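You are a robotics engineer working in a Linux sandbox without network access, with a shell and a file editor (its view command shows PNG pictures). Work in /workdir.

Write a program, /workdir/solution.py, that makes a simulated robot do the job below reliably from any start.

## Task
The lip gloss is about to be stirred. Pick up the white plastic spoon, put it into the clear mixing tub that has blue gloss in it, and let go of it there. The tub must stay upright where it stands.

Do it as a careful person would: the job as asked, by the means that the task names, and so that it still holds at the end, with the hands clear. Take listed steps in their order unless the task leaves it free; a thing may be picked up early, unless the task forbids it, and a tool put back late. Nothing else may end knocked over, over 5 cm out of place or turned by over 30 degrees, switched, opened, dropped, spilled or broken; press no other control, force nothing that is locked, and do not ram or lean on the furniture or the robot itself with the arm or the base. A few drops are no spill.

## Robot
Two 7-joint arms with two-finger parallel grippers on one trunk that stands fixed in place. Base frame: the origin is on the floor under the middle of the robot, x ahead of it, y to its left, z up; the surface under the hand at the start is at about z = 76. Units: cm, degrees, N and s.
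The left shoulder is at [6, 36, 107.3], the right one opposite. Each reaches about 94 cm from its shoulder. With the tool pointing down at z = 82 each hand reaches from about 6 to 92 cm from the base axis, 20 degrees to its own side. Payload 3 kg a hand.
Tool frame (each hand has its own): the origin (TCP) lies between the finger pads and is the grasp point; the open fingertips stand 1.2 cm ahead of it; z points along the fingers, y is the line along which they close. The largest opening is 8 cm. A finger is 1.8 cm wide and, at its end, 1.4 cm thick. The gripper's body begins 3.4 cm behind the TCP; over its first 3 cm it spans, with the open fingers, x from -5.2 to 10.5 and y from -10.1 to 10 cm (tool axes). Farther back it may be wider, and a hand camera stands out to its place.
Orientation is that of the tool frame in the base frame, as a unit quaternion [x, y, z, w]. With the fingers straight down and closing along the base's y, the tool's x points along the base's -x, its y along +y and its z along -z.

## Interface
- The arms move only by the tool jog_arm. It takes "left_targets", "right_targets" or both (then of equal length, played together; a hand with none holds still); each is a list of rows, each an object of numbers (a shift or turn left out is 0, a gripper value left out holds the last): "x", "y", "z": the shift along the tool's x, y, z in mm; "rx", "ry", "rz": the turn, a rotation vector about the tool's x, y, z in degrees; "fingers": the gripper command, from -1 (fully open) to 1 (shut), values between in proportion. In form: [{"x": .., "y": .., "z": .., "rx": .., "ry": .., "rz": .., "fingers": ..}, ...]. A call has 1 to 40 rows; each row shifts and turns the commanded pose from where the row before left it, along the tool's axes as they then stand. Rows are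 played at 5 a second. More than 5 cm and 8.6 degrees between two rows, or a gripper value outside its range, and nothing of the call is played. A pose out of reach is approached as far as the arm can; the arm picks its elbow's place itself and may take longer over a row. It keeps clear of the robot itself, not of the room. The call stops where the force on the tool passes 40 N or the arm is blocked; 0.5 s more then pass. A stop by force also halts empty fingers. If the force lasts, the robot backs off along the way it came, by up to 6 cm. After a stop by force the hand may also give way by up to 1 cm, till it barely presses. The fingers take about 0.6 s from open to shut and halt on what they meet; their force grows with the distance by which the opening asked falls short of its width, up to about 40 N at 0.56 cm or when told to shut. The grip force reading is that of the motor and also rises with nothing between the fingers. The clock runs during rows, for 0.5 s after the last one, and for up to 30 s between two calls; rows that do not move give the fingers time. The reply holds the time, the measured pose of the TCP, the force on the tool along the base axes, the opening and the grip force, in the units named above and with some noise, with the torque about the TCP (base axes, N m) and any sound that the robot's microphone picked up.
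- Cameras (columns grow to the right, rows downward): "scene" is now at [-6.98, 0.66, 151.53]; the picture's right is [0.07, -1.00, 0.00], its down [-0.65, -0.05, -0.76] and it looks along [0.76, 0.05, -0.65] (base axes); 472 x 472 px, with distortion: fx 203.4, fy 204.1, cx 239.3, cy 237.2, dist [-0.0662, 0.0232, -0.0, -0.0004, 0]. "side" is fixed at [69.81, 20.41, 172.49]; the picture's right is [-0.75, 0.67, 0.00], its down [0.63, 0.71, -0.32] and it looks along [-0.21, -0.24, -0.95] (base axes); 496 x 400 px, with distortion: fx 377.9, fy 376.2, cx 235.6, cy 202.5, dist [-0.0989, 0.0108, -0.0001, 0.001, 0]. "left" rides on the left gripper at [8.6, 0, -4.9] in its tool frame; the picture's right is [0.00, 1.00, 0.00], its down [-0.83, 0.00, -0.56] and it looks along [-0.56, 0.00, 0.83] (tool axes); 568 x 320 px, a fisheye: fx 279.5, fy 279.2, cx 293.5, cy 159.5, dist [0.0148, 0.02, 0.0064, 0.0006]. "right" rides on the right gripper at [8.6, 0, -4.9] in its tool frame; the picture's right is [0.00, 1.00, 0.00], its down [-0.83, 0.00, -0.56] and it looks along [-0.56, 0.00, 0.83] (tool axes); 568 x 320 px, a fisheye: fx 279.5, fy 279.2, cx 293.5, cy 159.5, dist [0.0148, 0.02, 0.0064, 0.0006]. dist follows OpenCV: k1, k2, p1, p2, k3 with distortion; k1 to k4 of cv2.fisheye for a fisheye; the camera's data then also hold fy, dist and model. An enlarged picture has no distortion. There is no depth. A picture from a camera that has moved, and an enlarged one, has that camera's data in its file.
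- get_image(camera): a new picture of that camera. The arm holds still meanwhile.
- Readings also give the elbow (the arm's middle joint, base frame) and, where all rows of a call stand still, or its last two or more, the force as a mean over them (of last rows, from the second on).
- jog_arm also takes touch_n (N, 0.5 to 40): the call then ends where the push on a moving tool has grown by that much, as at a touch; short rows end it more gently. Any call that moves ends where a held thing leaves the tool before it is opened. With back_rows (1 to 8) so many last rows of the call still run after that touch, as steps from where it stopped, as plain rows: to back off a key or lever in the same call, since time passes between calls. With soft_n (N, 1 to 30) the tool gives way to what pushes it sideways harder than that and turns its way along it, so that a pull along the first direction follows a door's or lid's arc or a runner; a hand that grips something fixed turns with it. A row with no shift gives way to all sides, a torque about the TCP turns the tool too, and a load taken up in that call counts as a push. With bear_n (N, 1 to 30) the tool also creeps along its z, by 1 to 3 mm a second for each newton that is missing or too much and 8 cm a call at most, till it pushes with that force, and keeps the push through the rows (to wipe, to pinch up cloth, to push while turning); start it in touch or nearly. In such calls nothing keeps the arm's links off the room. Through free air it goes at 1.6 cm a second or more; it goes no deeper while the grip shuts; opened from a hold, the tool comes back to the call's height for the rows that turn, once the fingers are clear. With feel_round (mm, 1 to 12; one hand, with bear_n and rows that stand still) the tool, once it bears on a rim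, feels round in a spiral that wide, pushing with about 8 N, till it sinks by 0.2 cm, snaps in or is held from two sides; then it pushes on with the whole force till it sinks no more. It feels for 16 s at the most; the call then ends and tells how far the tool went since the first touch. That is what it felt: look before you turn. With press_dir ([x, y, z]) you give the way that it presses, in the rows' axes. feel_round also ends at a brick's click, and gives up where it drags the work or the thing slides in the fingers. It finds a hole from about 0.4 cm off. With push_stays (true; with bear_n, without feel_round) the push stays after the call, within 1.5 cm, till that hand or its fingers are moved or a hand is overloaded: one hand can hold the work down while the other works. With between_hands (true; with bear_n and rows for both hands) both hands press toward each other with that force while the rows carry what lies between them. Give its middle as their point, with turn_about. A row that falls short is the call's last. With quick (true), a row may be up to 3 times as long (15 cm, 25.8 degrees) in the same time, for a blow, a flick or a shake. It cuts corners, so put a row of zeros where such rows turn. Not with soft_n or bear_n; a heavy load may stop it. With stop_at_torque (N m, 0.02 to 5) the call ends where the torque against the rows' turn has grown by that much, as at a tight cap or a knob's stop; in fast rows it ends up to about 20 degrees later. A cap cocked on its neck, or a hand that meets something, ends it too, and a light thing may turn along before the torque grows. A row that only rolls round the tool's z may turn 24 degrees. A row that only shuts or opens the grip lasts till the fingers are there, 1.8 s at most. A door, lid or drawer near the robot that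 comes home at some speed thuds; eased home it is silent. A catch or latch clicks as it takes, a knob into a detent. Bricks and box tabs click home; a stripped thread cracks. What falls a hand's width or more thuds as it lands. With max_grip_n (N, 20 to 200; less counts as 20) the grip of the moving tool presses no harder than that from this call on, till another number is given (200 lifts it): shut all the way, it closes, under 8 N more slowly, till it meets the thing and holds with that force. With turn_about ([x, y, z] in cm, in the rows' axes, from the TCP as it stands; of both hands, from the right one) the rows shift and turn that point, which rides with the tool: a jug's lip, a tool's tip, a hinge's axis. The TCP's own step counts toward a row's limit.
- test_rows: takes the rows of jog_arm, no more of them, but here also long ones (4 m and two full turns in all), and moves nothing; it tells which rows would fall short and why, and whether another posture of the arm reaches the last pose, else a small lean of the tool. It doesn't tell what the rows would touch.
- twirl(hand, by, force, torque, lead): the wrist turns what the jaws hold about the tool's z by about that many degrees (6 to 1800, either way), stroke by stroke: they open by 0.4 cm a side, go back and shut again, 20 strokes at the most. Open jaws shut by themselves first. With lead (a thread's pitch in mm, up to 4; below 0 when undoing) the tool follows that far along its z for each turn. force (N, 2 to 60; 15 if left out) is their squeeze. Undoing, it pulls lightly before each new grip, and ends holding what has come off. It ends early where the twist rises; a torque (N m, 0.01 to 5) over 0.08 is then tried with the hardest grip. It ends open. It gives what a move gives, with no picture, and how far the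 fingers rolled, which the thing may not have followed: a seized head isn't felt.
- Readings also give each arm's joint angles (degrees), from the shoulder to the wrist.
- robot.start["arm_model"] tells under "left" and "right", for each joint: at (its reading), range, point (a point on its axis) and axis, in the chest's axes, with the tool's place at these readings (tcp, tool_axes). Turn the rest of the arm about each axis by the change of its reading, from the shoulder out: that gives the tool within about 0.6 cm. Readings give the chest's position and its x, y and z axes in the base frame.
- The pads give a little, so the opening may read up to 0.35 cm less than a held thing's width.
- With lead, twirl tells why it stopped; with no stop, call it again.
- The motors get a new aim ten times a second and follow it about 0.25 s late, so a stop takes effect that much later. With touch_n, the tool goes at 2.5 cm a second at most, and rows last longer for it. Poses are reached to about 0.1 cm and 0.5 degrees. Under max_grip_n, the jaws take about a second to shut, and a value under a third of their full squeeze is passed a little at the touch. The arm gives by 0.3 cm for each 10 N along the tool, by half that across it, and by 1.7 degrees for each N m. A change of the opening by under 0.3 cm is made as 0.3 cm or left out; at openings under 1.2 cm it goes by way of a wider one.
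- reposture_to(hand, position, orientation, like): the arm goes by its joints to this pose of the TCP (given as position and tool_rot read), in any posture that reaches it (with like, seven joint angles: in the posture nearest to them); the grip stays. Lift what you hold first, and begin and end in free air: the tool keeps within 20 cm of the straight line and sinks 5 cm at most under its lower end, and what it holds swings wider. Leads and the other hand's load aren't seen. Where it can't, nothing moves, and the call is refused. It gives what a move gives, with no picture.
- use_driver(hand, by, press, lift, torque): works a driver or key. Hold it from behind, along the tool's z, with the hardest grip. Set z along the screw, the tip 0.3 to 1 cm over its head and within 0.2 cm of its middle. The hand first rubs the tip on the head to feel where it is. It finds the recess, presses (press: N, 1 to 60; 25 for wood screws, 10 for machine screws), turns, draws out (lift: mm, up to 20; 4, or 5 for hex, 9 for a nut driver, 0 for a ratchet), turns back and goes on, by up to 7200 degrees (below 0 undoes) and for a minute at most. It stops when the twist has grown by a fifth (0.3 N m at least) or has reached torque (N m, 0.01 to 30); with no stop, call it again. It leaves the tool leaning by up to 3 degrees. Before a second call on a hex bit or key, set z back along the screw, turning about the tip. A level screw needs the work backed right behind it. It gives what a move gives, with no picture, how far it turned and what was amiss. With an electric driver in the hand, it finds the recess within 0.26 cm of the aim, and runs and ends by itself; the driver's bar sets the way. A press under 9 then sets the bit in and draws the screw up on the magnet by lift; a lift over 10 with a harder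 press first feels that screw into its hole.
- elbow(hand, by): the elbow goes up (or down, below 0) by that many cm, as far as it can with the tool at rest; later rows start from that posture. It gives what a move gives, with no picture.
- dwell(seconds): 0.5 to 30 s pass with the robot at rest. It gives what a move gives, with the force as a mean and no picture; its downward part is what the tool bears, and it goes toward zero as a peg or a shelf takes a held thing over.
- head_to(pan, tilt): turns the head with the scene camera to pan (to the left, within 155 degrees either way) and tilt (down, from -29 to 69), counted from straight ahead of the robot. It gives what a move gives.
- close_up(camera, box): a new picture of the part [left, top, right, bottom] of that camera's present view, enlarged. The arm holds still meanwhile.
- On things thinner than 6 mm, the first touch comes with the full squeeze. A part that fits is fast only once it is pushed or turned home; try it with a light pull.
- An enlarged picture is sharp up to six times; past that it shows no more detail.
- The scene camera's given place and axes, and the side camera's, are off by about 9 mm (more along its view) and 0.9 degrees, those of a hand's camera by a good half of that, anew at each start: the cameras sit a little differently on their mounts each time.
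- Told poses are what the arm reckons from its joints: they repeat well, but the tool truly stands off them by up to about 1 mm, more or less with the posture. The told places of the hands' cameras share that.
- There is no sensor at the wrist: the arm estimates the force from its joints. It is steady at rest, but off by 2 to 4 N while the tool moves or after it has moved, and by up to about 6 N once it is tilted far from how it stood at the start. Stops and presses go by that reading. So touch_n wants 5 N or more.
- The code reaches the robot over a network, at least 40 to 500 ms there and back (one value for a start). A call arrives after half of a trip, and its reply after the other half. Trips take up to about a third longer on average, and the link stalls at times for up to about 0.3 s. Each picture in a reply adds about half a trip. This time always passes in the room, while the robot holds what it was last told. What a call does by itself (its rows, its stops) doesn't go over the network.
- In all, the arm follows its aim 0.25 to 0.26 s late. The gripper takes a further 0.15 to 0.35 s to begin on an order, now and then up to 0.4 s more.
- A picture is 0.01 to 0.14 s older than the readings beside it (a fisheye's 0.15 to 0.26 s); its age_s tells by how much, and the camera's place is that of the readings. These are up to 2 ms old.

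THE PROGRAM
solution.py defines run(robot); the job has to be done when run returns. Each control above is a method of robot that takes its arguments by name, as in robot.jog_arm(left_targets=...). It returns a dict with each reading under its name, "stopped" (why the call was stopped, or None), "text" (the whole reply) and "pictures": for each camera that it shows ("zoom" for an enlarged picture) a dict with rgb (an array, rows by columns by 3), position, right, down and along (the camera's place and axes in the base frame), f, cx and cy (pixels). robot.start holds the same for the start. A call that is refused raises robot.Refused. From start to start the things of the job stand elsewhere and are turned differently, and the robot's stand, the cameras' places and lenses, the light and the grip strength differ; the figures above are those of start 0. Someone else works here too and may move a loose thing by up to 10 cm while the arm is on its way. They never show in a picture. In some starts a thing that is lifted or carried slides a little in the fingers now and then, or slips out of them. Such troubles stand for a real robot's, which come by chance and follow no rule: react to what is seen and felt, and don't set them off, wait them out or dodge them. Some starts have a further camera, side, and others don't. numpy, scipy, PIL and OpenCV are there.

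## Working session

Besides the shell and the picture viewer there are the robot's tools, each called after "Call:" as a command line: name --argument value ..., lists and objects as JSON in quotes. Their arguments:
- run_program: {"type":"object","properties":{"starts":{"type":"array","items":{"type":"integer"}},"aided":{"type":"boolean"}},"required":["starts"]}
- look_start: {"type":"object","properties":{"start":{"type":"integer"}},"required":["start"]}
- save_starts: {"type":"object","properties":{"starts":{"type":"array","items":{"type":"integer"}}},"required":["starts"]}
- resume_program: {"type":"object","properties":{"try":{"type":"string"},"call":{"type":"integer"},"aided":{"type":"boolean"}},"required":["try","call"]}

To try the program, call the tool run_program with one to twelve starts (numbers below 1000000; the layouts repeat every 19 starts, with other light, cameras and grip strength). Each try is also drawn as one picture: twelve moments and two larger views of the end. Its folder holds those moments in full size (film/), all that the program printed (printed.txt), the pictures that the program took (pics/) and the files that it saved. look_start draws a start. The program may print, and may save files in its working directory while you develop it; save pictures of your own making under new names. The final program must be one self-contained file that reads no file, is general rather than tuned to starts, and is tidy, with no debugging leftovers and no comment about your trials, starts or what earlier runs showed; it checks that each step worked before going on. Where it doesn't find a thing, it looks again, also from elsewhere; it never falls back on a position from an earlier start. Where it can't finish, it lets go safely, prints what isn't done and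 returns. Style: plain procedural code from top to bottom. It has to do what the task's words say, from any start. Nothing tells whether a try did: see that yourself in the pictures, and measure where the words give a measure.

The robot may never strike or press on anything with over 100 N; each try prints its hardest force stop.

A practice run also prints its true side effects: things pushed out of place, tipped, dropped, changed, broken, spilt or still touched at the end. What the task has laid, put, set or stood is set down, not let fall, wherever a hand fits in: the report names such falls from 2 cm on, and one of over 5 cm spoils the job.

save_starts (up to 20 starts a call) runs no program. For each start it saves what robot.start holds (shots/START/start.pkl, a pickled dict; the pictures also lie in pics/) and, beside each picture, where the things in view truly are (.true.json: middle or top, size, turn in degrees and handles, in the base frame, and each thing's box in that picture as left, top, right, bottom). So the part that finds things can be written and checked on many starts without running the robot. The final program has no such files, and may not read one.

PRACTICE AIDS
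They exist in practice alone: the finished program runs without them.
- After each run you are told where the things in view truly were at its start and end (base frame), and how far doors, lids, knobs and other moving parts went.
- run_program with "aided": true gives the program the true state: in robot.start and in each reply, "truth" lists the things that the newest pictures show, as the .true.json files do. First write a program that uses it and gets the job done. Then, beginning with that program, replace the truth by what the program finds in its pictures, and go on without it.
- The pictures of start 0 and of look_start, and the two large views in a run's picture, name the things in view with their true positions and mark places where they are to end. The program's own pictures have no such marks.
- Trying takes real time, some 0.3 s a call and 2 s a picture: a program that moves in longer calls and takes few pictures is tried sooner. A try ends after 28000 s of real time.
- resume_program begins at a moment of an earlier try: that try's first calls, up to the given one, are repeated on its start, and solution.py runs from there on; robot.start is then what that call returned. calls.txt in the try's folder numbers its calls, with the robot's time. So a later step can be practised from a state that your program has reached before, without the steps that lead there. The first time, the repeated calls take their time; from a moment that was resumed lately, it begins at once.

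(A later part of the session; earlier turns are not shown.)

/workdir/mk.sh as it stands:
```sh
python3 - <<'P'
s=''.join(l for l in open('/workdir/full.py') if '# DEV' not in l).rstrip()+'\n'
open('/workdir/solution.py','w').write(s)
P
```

```bash
cd /workdir && sh mk.sh && wc -l solution.py && cat solution.py
```

```text
705 solution.py
"""Put the white plastic spoon into the clear tub that holds the blue gloss.

Lengths are in cm and angles in degrees. A hand's pose is (position, yaw, tilt): yaw is the heading of the side
of the hand that faces away from its camera, and tilt lowers that side. A spoon's pose is (bowl, yaw, pitch):
bowl is the point under its bowl, yaw is the heading from handle to bowl, and pitch raises the handle.
"""
import itertools

import cv2
import numpy as np
from scipy import ndimage
from scipy.spatial.transform import Rotation

UP = np.array([0.0, 0.0, 1.0])
TABLE = 76.0
WORK_AREA = np.array([60.0, 0.0, TABLE])
TOWEL_LEVEL = TABLE + 0.6
TRAVEL_LEVEL = TABLE + 15.0
ATTEMPTS = 16

SIDES = {"left": 1, "right": -1}
SHOULDERS = {hand: np.array([6.0, 36.0 * side, 107.3]) for hand, side in SIDES.items()}
PARK = np.array([38.0, 42.0, 112.0])
PARK_JOINTS = [0, -43, 0, 150, 0, 73, 0]
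WRIST_SWING = 165.0
FINGERTIP = 1.2
OPEN = 3.2
WIDE = 4.4
# The hand's outermost points, in the tool frame: fingers, body, the box on its back and the camera.
HAND_POINTS = np.array(
    [[x, y, z] for x in (-0.9, 0.9) for y, z in [(-5.5, -2.6), (-3.6, 1.2), (3.6, 1.2), (5.5, -2.6)]]
    + [[x, y, z] for x in (-2.5, 2.5) for y in np.linspace(-10, 10, 9) for z in (-3.4, -6)]
    + [[x, y, z] for x in (-5.2, 7, 11) for y in (-2.5, 0, 2.5) for z in (-4.5, -6, -8.5)])
# One side of what a held spoon's handle and the fingers cover in the hand's own picture.
HELD_OUTLINE = np.array([
    [6.5, 0.65, 1.0], [1.3, 0.65, 1.0], [0.9, 0.6, 1.15], [0.9, 2, 1.15], [0.9, 2.1, -0.3], [0.9, 5, -3]])

GLOSS_LEVEL = TABLE + 1.4
GLOSS_HALF_SIZES = np.array([4.35, 4.7])
RIM_LEVEL = TABLE + 7.4
RIM_RADIUS = 7.8
FOOT_RADIUS = 5.4
WALL_SLOPE = 0.42
TIP_FROM_MIDDLE = 3.3

# The spoon's outline: distance from the bowl's tip, half width, height over what it lies on.
SPOON = np.array([
    [0.0, 0.05, 0.7], [0.2, 0.35, 0.7], [0.7, 0.72, 0.7], [1.2, 0.97, 0.7], [1.9, 1.16, 0.7], [2.9, 1.22, 0.7],
    [3.4, 1.17, 0.7], [3.9, 0.95, 0.67], [4.5, 0.6, 0.65], [5.2, 0.45, 0.68], [6.3, 0.41, 0.85], [7.3, 0.43, 0.8],
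    [8.3, 0.45, 0.7], [9.3, 0.46, 0.6], [10.3, 0.48, 0.5], [11.0, 0.49, 0.44], [11.7, 0.5, 0.37], [12.4, 0.51, 0.3],
    [13.0, 0.52, 0.25], [13.5, 0.52, 0.2], [13.95, 0.38, 0.17], [14.15, 0.2, 0.15], [14.2, 0.05, 0.15]])
WHOLE_SPOON = np.split(np.arange(len(SPOON)), [3, 7, 10, 15, 20])
ABOVE_GLOSS = WHOLE_SPOON[2:]
BEHIND_FINGERS = WHOLE_SPOON[4:]
# The bluest that white plastic looks (log red, green, blue); under a warmer cast it still stands out from wood.
WHITE_TINT = np.array([0.0, 0.11, 0.38])
BOWL_AT = 2.4
GRIP_AT = 9.0
# A grasp is (distance from the spoon's tip, turn of the hand against the spoon, lean of the hand).
GRASPS = list(itertools.product((GRIP_AT, 5.5, 12.8, BOWL_AT), (0, 180, 35, -35, 145, -145), (0, -20, 20, -40, 40)))
PLAIN_GRASP = (GRIP_AT, 0, 0)
# Where the hand goes to look at the spoon: (height over its middle, shift toward the hand's camera).
HIGH_LOOKS = [(20, 5), (17, 2)]
LOW_LOOKS = [(10, 1.5), (10, 2.5), (12, 4), (10, 1.5)]

readings = {}
hand_yaws = {}
camera_shifts = {}
misses = []


# ---------------------------------------------------------------- geometry

def heading(degrees):
    angle = np.radians(degrees)
    return np.stack([np.cos(angle), np.sin(angle), 0 * angle], -1)


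def bearing(start, end):
    return np.degrees(np.arctan2(end[1] - start[1], end[0] - start[0]))


def apart(first, second):
    """The distance as seen from above."""
    return np.linalg.norm((first - second)[..., :2], axis=-1)


def unwrap(angle, near):
    return near + (angle - near + 180) % 360 - 180


def tool_rotation(yaw, tilt):
    return Rotation.from_euler("ZY", [yaw, 180 + tilt], degrees=True)


def spoon_axes(yaws, pitches):
    """Columns: toward the bowl, to the left, out of the hollow side."""
    return Rotation.from_euler("ZY", np.stack(np.broadcast_arrays(yaws, pitches), -1), degrees=True).as_matrix()


def spoon_point(spoon, from_tip, height=0.0):
    bowl, yaw, pitch = spoon
    return bowl + spoon_axes(yaw, pitch) @ [BOWL_AT - from_tip, 0, height]


def spoon_middle(spoon):
    return spoon_point(spoon, 7.0)


def level_grid(centre, half, step):
    ticks = np.arange(-half, half + step / 2, step)
    x, y = np.meshgrid(ticks, ticks, indexing="ij")
    return centre + np.stack([x, y, 0 * x], -1)


def search(score, spreads, count=500):
    """The offsets that score best and their score, found by narrowing a cloud of trials."""
    random, bound = np.random.default_rng(0), 3 * np.array(spreads)
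    best, spread = np.zeros(len(spreads)), np.diag(np.square(spreads))
    for _ in range(9):
        trials = random.multivariate_normal(best, spread, count, check_valid="ignore").clip(-bound, bound)
        leaders = trials[np.argsort(-score(trials))[:30]]
        best, spread = leaders.mean(0), 2 * np.cov(leaders.T)
    return best, score(best[None])[0]


# ---------------------------------------------------------------- pictures

def project(pic, points):
    axes = np.array([pic["right"], pic["down"], pic["along"]])
    x, y, z = np.moveaxis((points - pic["position"]) @ axes.T, -1, 0)
    k = pic.get("dist")
    if pic.get("model") == "fisheye":
        radius = np.hypot(x, y) + 1e-9
        angle = np.arctan2(radius, z)
        scale = angle * np.polyval([k[3], k[2], k[1], k[0], 1], angle ** 2) / radius
    else:
        z = np.maximum(z, 1e-3)
        scale = (1 if k is None else np.polyval([k[4], k[1], k[0], 1], (x * x + y * y) / z ** 2)) / z
    return pic["f"] * x * scale + pic["cx"], pic.get("fy", pic["f"]) * y * scale + pic["cy"]


def sample(pic, image, points):
    """The image's values where the points show; NaN outside the picture."""
    column, row = project(pic, points)
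    return ndimage.map_coordinates(image, [row, column], order=1, cval=np.nan, output=np.float32)


def log_colours(pic):
    return np.log(cv2.GaussianBlur(pic["rgb"].astype(np.float32), (0, 0), 0.8) + 6)


def colours_at(pic, points):
    return np.stack([sample(pic, channel, points) for channel in np.moveaxis(log_colours(pic), -1, 0)], -1)


def whiteness(pic, tint):
    """High where the picture is bright and has that tint. Highlights, which a camera squeezes, are spread out."""
    colours = log_colours(pic)
    highlights = -0.15 * np.log(281 - np.exp(colours.min(2)))
    return (colours - tint).min(2) - 0.7 * (colours - tint).max(2) + highlights


def blueness(pic):
    """High on the gloss; NaN where the picture's own hand and the spoon in it are in the way."""
    red, green, blue = np.moveaxis(log_colours(pic), -1, 0)
    image = blue - np.maximum(red, green) - np.abs(red - green)
    if "hidden" in pic:
        cv2.fillPoly(image, [np.stack(project(pic, pic["hidden"]), -1).astype(np.int32)], float("nan"))
    return image


def camera_shift(pic, position, axes, opening):
    """How far a hand's camera sits off its told place (tool axes), from where the pads show, and the fit's score."""
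    grey = log_colours(pic).mean(2)
    back = [[0.9, opening / 2 + 0.9, z] for z in np.linspace(-0.2, 0.85, 6)]
    tip = [[0.9, opening / 2 + y, 1.0] for y in np.linspace(0.2, 0.75, 4)]
    outward = 0.07 * np.array([[0, 1, 0]] * len(back) + [[0, 0, 1]] * len(tip))
    both_fingers = np.array([[[1, 1, 1]], [[1, -1, 1]]])

    def score(shifts):
        outside, inside = [sample(pic, grey, position + (points * both_fingers - shifts[:, None, None]) @ axes.T)
                           for points in (np.array(back + tip) + outward, np.array(back + tip) - outward)]
        return np.tanh(np.nan_to_num(outside - inside) / 0.8).mean((1, 2))

    return search(score, [0.55, 0.45, 0.65], 5000)


def spoon_match(pic, white, bowls, yaws, pitches, margin, parts):
    """Near 1 for a pose at which each of those parts of the outline is whiter just inside than just outside."""
    slope = np.gradient(SPOON[:, :2], axis=0)
    outward = np.stack([-slope[:, 1], slope[:, 0], 0 * slope[:, 0]], 1) / np.linalg.norm(slope, axis=1)[:, None]
    to_base = spoon_axes(yaws, pitches).transpose(0, 2, 1)[:, None]
    both_sides = np.array([[[-1, 1, 1]], [[-1, -1, 1]]])
    outline = SPOON - [BOWL_AT, 0, 0]
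    inside, outside = [sample(pic, white, bowls[..., None, None, :] + (points * both_sides) @ to_base)
                       for points in (outline - margin * outward, outline + margin * outward)]
    edges = np.tanh(np.nan_to_num(inside - outside) / 0.25)
    scores = np.array([(edges.min(1) + edges.mean(1))[:, part].mean(1) / 2 for part in parts])
    return (scores.min(0) + scores.mean(0)) / 2


def fit_spoon(pic, white, spoon, margin, parts, rise):
    """Refine a spoon's pose, letting its height change by about rise. One that looks level is kept level."""
    bowl, yaw, pitch = spoon
    sight = pic["position"] - bowl
    ways = np.array([heading(yaw), heading(yaw + 90), sight / sight[2]])

    def score(offsets):
        bowls = bowl + offsets[:, :3] @ ways
        sunk = np.maximum(TABLE - 0.3 - bowls[:, 2], 0)
        return spoon_match(pic, white, bowls, yaw + offsets[:, 3], pitch + offsets[:, 4], margin, parts) - sunk

    best, value = search(score, [0.6, 0.3, rise, 2.5, 5 if pitch else 0])
    return (bowl + best[:3] @ ways, yaw + best[3], pitch + best[4] if pitch + best[4] > 12 else 0.0), value


def find_spoon(pic, centre, half, parts=WHOLE_SPOON):
    """The likeliest white spoon, lying or leaning, with its bowl in the square about centre, and its score."""
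    white, step = whiteness(pic, WHITE_TINT), 0.4
    grid = level_grid(centre + 0.9 * UP, half, step)
    top = np.nan_to_num(sample(pic, white, grid) - np.median(white))
    xx, yy, xy = [ndimage.gaussian_filter(top, 1.1 / step, order=order) for order in [(2, 0), (0, 2), (1, 1)]]
    blobs = -(xx + yy) / 2 - np.hypot((xx - yy) / 2, xy)
    peaks = blobs == ndimage.maximum_filter(blobs, 7)
    yaws, pitches, sides = np.array(list(itertools.product(range(0, 360, 3), [0.0, 22, 32, 42], range(0, 360, 90)))).T
    guesses = []
    for peak in grid[peaks][np.argsort(-blobs[peaks])[:60]]:
        bowls = peak - 0.7 * UP + 0.45 * heading(yaws + sides)
        scores = spoon_match(pic, white, bowls, yaws, pitches, 0.42, parts)
        for leaning in (False, True):
            index = np.argmax(scores * ((pitches > 0) == leaning))
            guesses.append(((bowls[index], yaws[index], pitches[index]), scores[index]))
    guesses.sort(key=lambda guess: -guess[1])
    margin, rise = (0.17, 0.5) if np.linalg.norm(pic["position"] - centre) < 38 else (0.3, 0.0)
    fits = [fit_spoon(pic, white, spoon, margin, parts, rise) for spoon, _ in guesses[:6]]
    return max(fits, key=lambda fit: fit[1] - 0.04 * (fit[0][2] > 0))


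def fit_gloss(pic, guess, spread, margin):
    """Refine the middle of the gloss by the edge of its rounded square; also gives the fit's score."""
    blue, angles = blueness(pic), np.arange(0.0, 360, 6)
    radii = (np.abs(heading(angles)[:, :2] / GLOSS_HALF_SIZES) ** 3).sum(1) ** (-1 / 3)

    def score(offsets):
        middles, rays = guess + offsets * [1, 1, 0], heading(angles + offsets[:, 2:])
        inside, outside = [sample(pic, blue, middles[:, None] + (radii + shift)[:, None] * rays)
                           for shift in (-margin, margin)]
        return np.tanh(np.nan_to_num(inside - outside) / 0.3).mean(1)

    best, value = search(score, [spread, spread, 30])
    return guess + best * [1, 1, 0], value


def find_gloss(pic, centre, half):
    """The middle of the blue gloss in the square about centre, or None; also how strongly it shows."""
    step = 0.5
    grid = level_grid(np.array([*centre[:2], GLOSS_LEVEL]), half, step)
    top = np.clip(sample(pic, blueness(pic), grid), 0, 0.7)
    small, large = [ndimage.gaussian_filter(np.nan_to_num(top), size / step)
                    / ndimage.gaussian_filter(1.0 - np.isnan(top), size / step).clip(0.4) for size in (2.5, 6)]
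    patches = small - large
    rough, _ = fit_gloss(pic, grid.reshape(-1, 3)[patches.argmax()], 2.0, 0.9)
    middle, value = fit_gloss(pic, rough, 0.4, 0.4)
    return (middle, patches.max() * value) if patches.max() > 0.11 and value > 0.35 else (None, 0.0)


def gloss_stayed(before, now, tub):
    """Whether the gloss that shows past the fingers is where an earlier picture had it."""
    grid = level_grid(tub, 8, 0.25)
    blues = np.array([sample(pic, blueness(pic), grid) for pic in (before, now)])
    first, second = blues[:, ~np.isnan(blues).any(0)] > np.nanpercentile(blues[0], [30, 90]) @ [0.35, 0.65]
    return (first != second).sum() < (first & second).sum() + 20


def bare_spot(pic, start, home, tub, hands):
    """A place near start and well within the hands' reach that looks, all round, like the surface at home."""
    grid = level_grid(WORK_AREA, 60, 1.0)
    colours = colours_at(pic, grid)
    change = np.nan_to_num(colours - np.nanmedian(colours[apart(grid, home) < 6], axis=0), nan=9.0)
    unlike = ndimage.gaussian_filter(np.ptp(change, axis=2) + 0.5 * np.abs(change.mean(2)), 1.0)
    cost = ndimage.maximum_filter(unlike, footprint=apart(level_grid(np.zeros(3), 10, 1.0), 0) <= 10) ** 2
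    cost += 0.002 * apart(grid, start) + 0.1 * np.maximum(26 - apart(grid, tub), 0)
    for hand in hands:
        cost += 0.1 * np.maximum(np.abs(apart(grid, SHOULDERS[hand]) - 54) - 15, 0)
    return grid.reshape(-1, 3)[cost.argmin()]


def towel_beside(pic, spoon, position, yaw):
    """Whether fingers closing at that place would sweep over something darker and greyer than the wood."""
    white = np.nanmedian(colours_at(pic, np.array([spoon_point(spoon, at, 0.6) for at in range(1, 13)])), axis=0)
    sweep = np.array([x * heading(yaw) + y * heading(yaw + 90)
                      for x in (-1.4, 0, 1.4) for y in (-3.3, -2.4, -1.5, 1.5, 2.4, 3.3)])
    darker = white - colours_at(pic, np.array([*position[:2], TOWEL_LEVEL]) + sweep)
    return (darker @ [2, 0, -1] > -0.08).sum() > 1


def held_spoon(pic, position, axes):
    """The held spoon's tip (tool frame) and droop, from how its handle shows; None if it doesn't sit as it should."""
    handle = np.array(list(itertools.product(np.linspace(1.5, 3.5, 5), (-0.25, 0, 0.25), [1.0])))
    white = whiteness(pic, np.median(colours_at(pic, position + handle @ axes.T), axis=0))
    yaw, tilt = np.degrees([np.arctan2(-axes[0, 1], axes[1, 1]), np.arctan2(axes[2, 0], -axes[2, 2])])

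    def poses(offsets):
        slides, shifts, droops = offsets.T
        grips = position + np.stack([slides, shifts, 0 * slides + FINGERTIP], 1) @ axes.T
        return grips + (GRIP_AT - BOWL_AT) * spoon_axes(yaw, tilt + droops)[:, :, 0], yaw, tilt + droops

    def score(offsets):
        return spoon_match(pic, white, *poses(offsets), 0.06, BEHIND_FINGERS)

    best, value = search(score, [1, 0.07, 12], 3000)
    bowls, _, pitches = poses(best[None])
    if value < 0.35 or not -1.5 < best[0] < 1.5 or not -14 < best[2] < 32:
        return None
    return (spoon_point((bowls[0], yaw, pitches[0]), 0, SPOON[0, 2]) - position) @ axes, best[2]
< truncated lines 319-375 >
...gets": [{"fingers": 1 - opening / 4}, {}, {}]}))


def holding(hand):
    return readings[hand + "_opening"] > 0.3 and readings[hand + "_gripper_force"] > 8


def look(robot, hand):
    """A picture from the hand's camera, with the camera's place put right by the best view of the fingers so far."""
    readings.update(robot.get_image(camera=hand))
    pic = dict(readings["pictures"][hand])
    position, axes = hand_frame(hand)
    if not holding(hand):
        fit = camera_shift(pic, position, axes, readings[hand + "_opening"])
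        camera_shifts[hand] = max(camera_shifts[hand], fit, key=lambda fit: fit[1])
    else:
        pic["hidden"] = position + np.vstack([HELD_OUTLINE, np.flipud(HELD_OUTLINE) * [1, -1, 1]]) @ axes.T
    pic["position"] = pic["position"] + axes @ camera_shifts[hand][0]
    return pic


def rise(robot, hand, level):
    position, yaw, tilt = hand_pose(hand)
    return position[2] > level - 0.5 or move(robot, hand, [(np.array([*position[:2], level]), yaw, tilt)], step=2.5)


def park(robot, hand):
    """Take the empty hand up and aside, out of the head camera's view, and bring the arm into its usual posture."""
    goal = PARK * [1, SIDES[hand], 1]
    if np.linalg.norm(hand_pose(hand)[0] - goal) < 1:
        return
    rise(robot, hand, TRAVEL_LEVEL + 4)
    move(robot, hand, [(goal, 0.0, 0.0)])
    if np.abs(np.subtract(readings[hand + "_joint angles"], PARK_JOINTS)).max() > 25:
        try:
            readings.update(robot.reposture_to(hand=hand, position=goal.tolist(), orientation=[0, 1, 0, 0],
                                               like=PARK_JOINTS))
            hand_yaws[hand] = 0.0
        except robot.Refused as refusal:
            print("The arm keeps its posture:", refusal)
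    set_fingers(robot, hand, OPEN)


# ---------------------------------------------------------------- the steps

def table_views(robot):
    """Sets of pictures of the table: from the head, then from the side camera, then from the hands."""
    for pan in (0, 30, -30):
        readings.update(robot.head_to(pan=pan, tilt=48))
        pics = [robot.get_image(camera="scene")["pictures"]["scene"]]
        size = np.array(pics[0]["rgb"].shape[1::-1])
        for turn in (-27, 0, 27):
            middle, half = np.array(project(pics[0], 60 * heading(pan + turn) + TABLE * UP)), 0.36 * pics[0]["f"]
            box = np.clip([middle - half, middle + half], 0, size).astype(int).ravel().tolist()
            pics.append(robot.close_up(camera="scene", box=box)["pictures"]["zoom"])
        yield pics
    if "side" in robot.start["pictures"]:
        yield [robot.get_image(camera="side")["pictures"]["side"]]
    for hand, side in SIDES.items():
        pics = []
        for x, y in [(45, 30), (45, 0), (62, 0), (62, 30)]:
            move(robot, hand, [(np.array([x, y * side, TABLE + 30]), 0.0, 0.0)])
            pics.append(look(robot, hand))
        park(robot, hand)
        yield pics


def survey(robot):
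    """The tub's middle, the spoon's pose (each None if it shows nowhere) and an overview of the table."""
    tub = spoon = overview = None
    for pics in table_views(robot):
        overview, half = (pics[0], 48) if overview is None else (overview, 70)
        if tub is None:
            tub, _ = max((find_gloss(pic, WORK_AREA, 60) for pic in pics), key=lambda found: found[1])
        if spoon is None:
            fits = [find_spoon(pic, WORK_AREA - [8, 0, 0], half) for pic in pics]
            found, score = max(fits, key=lambda fit: fit[1])
            spoon = found if score > 0.68 else None
        if tub is not None and spoon is not None:
            break
    return tub, spoon, overview


def grasp_pose(hand, spoon, grasp):
    """The hand's pose for that grasp, with the fingertips level with the spoon's underside."""
    from_tip, turn, lean = grasp
    _, yaw, pitch = spoon
    position = spoon_point(spoon, from_tip, np.abs(heading(lean)) @ [FINGERTIP, 0.9, 0])
    return position, wrist_yaw(hand, position, yaw + turn), lean + pitch * np.cos(np.radians(turn))


def backed(pose, distance):
    """The pose drawn back along the fingers."""
    position, yaw, tilt = pose
    return position - tool_rotation(yaw, tilt).apply([0, 0, distance]), yaw, tilt


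def stays_clear(pose, spoon, tub):
    """Whether the hand, coming to the pose along its fingers, keeps off the tub and its body off the table."""
    outline = tool_rotation(*pose[1:]).apply(HAND_POINTS)
    points = np.array([backed(pose, distance)[0] + outline for distance in range(9)])
    low = points[points[..., 2] < RIM_LEVEL + 0.6]
    wall = np.minimum(FOOT_RADIUS + WALL_SLOPE * (low[:, 2] - TABLE), RIM_RADIUS)
    return (apart(low, tub) > wall + 0.6).all() and points[0, 8:, 2].min() > spoon[0][2] + 0.6


def awkwardness(grasp):
    """Low for an upright grasp square to the middle of the handle; high at a place where grasps keep missing."""
    from_tip, turn, lean = grasp
    slant = 40 * (turn % 180 > 0) + abs(lean) * (4 if from_tip == BOWL_AT else 1)
    return 6 * abs(from_tip - GRIP_AT) + slant + 100 * (misses.count(from_tip) // 2)


def choose_grasp(robot, hands, spoon, tub, spare_reach):
    """The first of the hands that has room and reach for the plainest possible grasp, and that grasp; or two Nones."""
    for grasp, hand in itertools.product(sorted(GRASPS, key=awkwardness), hands):
        position, yaw, tilt = grasp_pose(hand, spoon, grasp)
        if apart(position, SHOULDERS[hand]) < 86 and stays_clear((position, yaw, tilt), spoon, tub):
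            farther = (position + spare_reach * heading(bearing(SHOULDERS[hand], position)), yaw, tilt)
            if in_reach(robot, hand, [backed(farther, 14), farther]):
                return hand, grasp
    return None, None


def sight(robot, hand, spoon, tub, grasp, places, tolerance):
    """Look from the places till the spoon shows about where expected. Gives spoon, tub, grasp and picture, or None."""
    for height, behind in places:
        middle, (_, yaw, tilt) = spoon_middle(spoon), grasp_pose(hand, spoon, (*grasp[:2], 0))
        move(robot, hand, [(middle + tool_rotation(yaw, tilt).apply([behind, 0, -height]), yaw, tilt)])
        if readings["stopped"]:
            return None
        pic = look(robot, hand)
        found, score = find_spoon(pic, np.array([*middle[:2], TABLE]), 8 + height)
        if score < 0.55:
            continue
        gloss, _ = find_gloss(pic, tub, 15)
        spoon, tub = found, tub if gloss is None else gloss
        _, grasp = choose_grasp(robot, [hand], spoon, tub, 0)
        if grasp is None:
            return None
        if apart(spoon_middle(spoon), middle) < tolerance:
            return spoon, tub, grasp, pic
    return None


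def pick_up(robot, hand, spoon, tub, grasp, pic):
    """Lower the fingers round the spoon till they touch what it lies on, and grip; tells whether they hold it."""
    pose = grasp_pose(hand, spoon, grasp)
    sink = 0.0 if spoon[2] else 0.6
    if towel_beside(pic, spoon, *pose[:2]):
        # Fingertips pressed into the towel would pinch it, and drag it along with the tub.
        sink = min(sink, spoon_point(spoon, grasp[0])[2] - TOWEL_LEVEL + 0.07 * min(len(misses), 3))
    if grasp[0] == BOWL_AT or grasp[1] % 180:
        set_fingers(robot, hand, WIDE)
    if not move(robot, hand, [backed(pose, 9 + abs(pose[2]) / 12), backed(pose, 1.4)], step=2.5):
        return False
    if not move(robot, hand, [(pose[0] - sink * UP, *pose[1:])], step=0.11, touch_n=6):
        position = hand_pose(hand)[0]
        if not readings["stopped"] or np.linalg.norm(position - pose[0]) > 1.2:
            return False
        move(robot, hand, [(position + 0.1 * UP, *pose[1:])])
    set_fingers(robot, hand, 0)
    if not holding(hand):
        set_fingers(robot, hand, OPEN)
    middle = spoon_middle(spoon)
    if 5 < apart(middle, tub) < 17:
        # Draw out from under the overhanging rim.
        move(robot, hand, [(hand_pose(hand)[0] + 5 * heading(bearing(tub, middle)) + 3 * UP, *pose[1:])], step=1)
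    return holding(hand)


def passing_level(start, end, tub, low):
    """The height at which to carry the spoon from start to end: over the tub's rim if the way comes near it."""
    return max(start[2], TRAVEL_LEVEL if apart(np.linspace(start, end, 9), tub).min() < 22 else low)


def carry(robot, hand, tub, way):
    """Lift the spoon clear and take it through the poses; tells whether it is still in the hand and nothing was met."""
    if not holding(hand):
        return False
    position, yaw, tilt = hand_pose(hand)
    clear = passing_level(position, way[0][0], tub, TABLE + 4.5)
    move(robot, hand, [(np.array([*position[:2], clear]), yaw, tilt)] + way, step=3)
    return holding(hand) and not readings["stopped"]


def lay_down(robot, hand, tub, spots, yaw, tilt):
    """Lay the spoon on the first of the spots at which the fingers feel a surface, and let go."""
    for spot in spots:
        turned, level = wrist_yaw(hand, spot, yaw), passing_level(hand_pose(hand)[0], spot, tub, TABLE + 8)
        carry(robot, hand, tub, [(np.array([*spot[:2], level]), turned, tilt)])
        if not holding(hand):
            break
        if move(robot, hand, [(np.array([*spot[:2], TABLE + 3.5]), turned, tilt)], step=1, touch_n=8):
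            move(robot, hand, [(np.array([*spot[:2], TABLE + 0.5]), turned, tilt)], step=0.17, touch_n=6)
        if readings["stopped"]:
            position, turned, _ = hand_pose(hand)
            move(robot, hand, [(position + 0.2 * UP, turned, tilt)])
            break
    set_fingers(robot, hand, OPEN)


def tub_view(hand, tub):
    """The pose from which the hand's camera looks down into the tub, with a held spoon's bowl toward the shoulder."""
    yaw = bearing(SHOULDERS[hand], tub) - 180 * SIDES[hand]
    return np.array([*tub[:2], TRAVEL_LEVEL + 2]) + 3.5 * heading(yaw), yaw, 30.0


def release_pose(robot, hand, tub, pic):
    """The hand's pose with the held spoon's bowl in the gloss and its handle just over the far rim, or None."""
    held = held_spoon(pic, *hand_frame(hand))
    if held is None:
        return None
    tip, droop = held
    yaw = tub_view(hand, tub)[1]
    for pitch in (39, 45, 51, 57):
        tilt = min(pitch - droop, 53)
        position = tub + TIP_FROM_MIDDLE * heading(yaw) - 0.1 * UP - tool_rotation(yaw, tilt).apply(tip)
        farther = position - heading(yaw)
        if in_reach(robot, hand, [(farther + 8.5 * UP, yaw, tilt), (farther, yaw, tilt)]):
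            return position, yaw, tilt
    return None


def put_in(robot, hand, tub):
    """Lower the held spoon into the tub and let go, if it gets there. Gives the tub's middle as last seen."""
    for _ in range(5):
        if not carry(robot, hand, tub, [tub_view(hand, tub)]):
            break
        view = look(robot, hand)
        gloss, _ = find_gloss(view, tub, 22)
        if gloss is None:
            break
        centred, tub = apart(gloss, tub) < 4.5, gloss
        if not centred:
            continue
        pose = release_pose(robot, hand, tub, view)
        if pose is None:
            break
        if not move(robot, hand, [(pose[0] + 8.5 * UP, *pose[1:])], step=2):
            continue
        pic = look(robot, hand)
        pose = release_pose(robot, hand, tub, pic)
        if pose is None or not gloss_stayed(view, pic, tub):
            continue
        move(robot, hand, [(pose[0] + 8 * UP, *pose[1:]), pose], step=0.5, touch_n=7)
        arrived = holding(hand) and np.linalg.norm(hand_pose(hand)[0] - pose[0]) < 1.2
        if arrived and gloss_stayed(view, look(robot, hand), tub):
            set_fingers(robot, hand, 2.6)
            break
    return tub


def spoon_in_tub(robot, hand, tub):
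    """Look into the tub with the empty hand; tells whether the spoon shows inside."""
    rise(robot, hand, TRAVEL_LEVEL)
    if readings[hand + "_opening"] < 2:
        set_fingers(robot, hand, OPEN)
    for lift in (0, 5):
        position, yaw, tilt = tub_view(hand, tub)
        move(robot, hand, [(position + lift * UP, yaw, tilt)])
        pic = look(robot, hand)
        gloss, _ = find_gloss(pic, tub, 22)
        if gloss is not None:
            tub = gloss
            spoon, score = find_spoon(pic, tub - 0.5 * UP, 6, ABOVE_GLOSS)
            if score > 0.68 and apart(spoon_middle(spoon), tub) < 4.5:
                return True
    return False


def deliver(robot, hand, tub):
    """Carry the spoon to the tub and set it down in it. Gives the tub's middle and whether the spoon is seen inside."""
    position, yaw, _ = tub_view(hand, tub)
    if not carry(robot, hand, tub, [(position + 20 * heading(yaw) - 2 * UP, yaw, 0.0)]):
        return tub, False
    tub = put_in(robot, hand, tub)
    return tub, not holding(hand) and spoon_in_tub(robot, hand, tub)


def run(robot):
    readings.update(robot.start)
    hand_yaws.clear()
    misses.clear()
    camera_shifts.update({hand: (np.zeros(3), 0.5) for hand in SIDES})
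    home, trouble = None, "the spoon could not be brought there"

    for _ in range(ATTEMPTS):
        for hand in SIDES:
            park(robot, hand)
        tub, spoon, overview = survey(robot)
        if tub is None:
            trouble = "the tub with the blue gloss was not found"
            break
        hands = sorted(SIDES, key=lambda hand: apart(SHOULDERS[hand], tub))
        placer = hands[0]
        if spoon is None or apart(spoon_middle(spoon), tub) < 9:
            if spoon_in_tub(robot, placer, tub):
                trouble = None
                break
            park(robot, placer)
        if spoon is None:
            trouble = "the white spoon was not found"
            break

        # The hand nearer to the tub takes the spoon if it can; otherwise the other one brings it within its reach.
        hand, grasp = choose_grasp(robot, hands, spoon, tub, 3)
        if hand is None:
            trouble = "neither hand can get at the spoon"
            break
        far_view = sight(robot, hand, spoon, tub, grasp, HIGH_LOOKS, 20)
        near_view = far_view and sight(robot, hand, *far_view[:3], LOW_LOOKS, 2)
        if near_view is None:
            continue
        spoon, tub, grasp, pic = near_view
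        if not pick_up(robot, hand, spoon, tub, grasp, pic):
            misses.append(grasp[0])
            continue
        misses.clear()
        home = spoon_middle(spoon) if home is None else home

        if hand == placer and grasp == PLAIN_GRASP and spoon[2] == 0:
            tub, inside = deliver(robot, hand, tub)
            if inside:
                trouble = None
                break
        if holding(hand):
            spot = bare_spot(overview, hand_pose(hand)[0], home, tub, {hand, placer})
            lay_down(robot, hand, tub, [spot, home], 0.0, grasp[2])

    for hand in SIDES:
        park(robot, hand)
    print(f"Not done: the spoon is not in the tub; {trouble}." if trouble else "Done: the spoon is in the tub.")
```

```bash
cd /workdir && sed -n 315,380p solution.py && md5sum solution.py
```

```text
        return None
    return (spoon_point((bowls[0], yaw, pitches[0]), 0, SPOON[0, 2]) - position) @ axes, best[2]


# ---------------------------------------------------------------- the arms

def hand_frame(hand):
    return np.array(readings[hand + "_position"]), Rotation.from_quat(readings[hand + "_tool_rot"]).as_matrix()


def hand_pose(hand):
    """Position, yaw (counted on through full turns) and tilt."""
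    position, axes = hand_frame(hand)
    hand_yaws[hand] = unwrap(np.degrees(np.arctan2(-axes[0, 1], axes[1, 1])), hand_yaws.get(hand, 0.0))
    return position, hand_yaws[hand], np.degrees(np.arctan2(axes[2, 0], -axes[2, 2]))


def wrist_yaw(hand, position, yaw):
    """The yaw within the wrist's swing at that position that comes nearest to the wanted one."""
    middle = bearing(SHOULDERS[hand], position) - 45 * SIDES[hand]
    return np.clip(unwrap(yaw, middle), middle - WRIST_SWING, middle + WRIST_SWING)


def rows_along(hand, way, step, turn):
    position, yaw, tilt = hand_pose(hand)
    rotation, rows = Rotation.from_quat(readings[hand + "_tool_rot"]), []
    for goal, goal_yaw, goal_tilt in way:
        count = int(max(np.linalg.norm(goal - position) / step, np.hypot(goal_yaw - yaw, goal_tilt - tilt) / turn)) + 1
        for share in np.arange(1, count + 1) / count:
            following = tool_rotation(yaw + share * (goal_yaw - yaw), tilt + share * (goal_tilt - tilt))
            shift = rotation.inv().apply(goal - position) * 10 / count
            twist = (rotation.inv() * following).as_rotvec(degrees=True)
            rows.append(dict(zip(["x", "y", "z", "rx", "ry", "rz"], map(float, [*shift, *twist]))))
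            rotation = following
        position, yaw, tilt = goal, goal_yaw, goal_tilt
    return rows


def in_reach(robot, hand, way):
    return "fall short" not in robot.test_rows(**{hand + "_targets": rows_along(hand, way, 15, 30)})["text"]


def move(robot, hand, way, step=4.0, **limits):
    """Go through the poses; tells whether the hand got to the last one without a stop."""
    rows, held = rows_along(hand, way, step, 7.5) + [{}], holding(hand)
    for first in range(0, len(rows), 20):
        readings.update(robot.jog_arm(**{hand + "_targets": rows[first:first + 20]}, **limits))
        position, yaw, tilt = hand_pose(hand)
        if readings["stopped"]:
            break
    if held and not holding(hand):
        print("The spoon slipped out of the fingers.")
    goal, goal_yaw, goal_tilt = way[-1]
    arrived = np.linalg.norm(goal - position) < 0.6 and np.hypot(goal_yaw - yaw, goal_tilt - tilt) < 4
    return arrived and not readings["stopped"]


def set_fingers(robot, hand, opening):
    readings.update(robot.jog_arm(**{hand + "_targets": [{"fingers": 1 - opening / 4}, {}, {}]}))


def holding(hand):
    return readings[hand + "_opening"] > 0.3 and readings[hand + "_gripper_force"] > 8


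def look(robot, hand):
6115b21980335ee923c07fa0602824fb  solution.py
```

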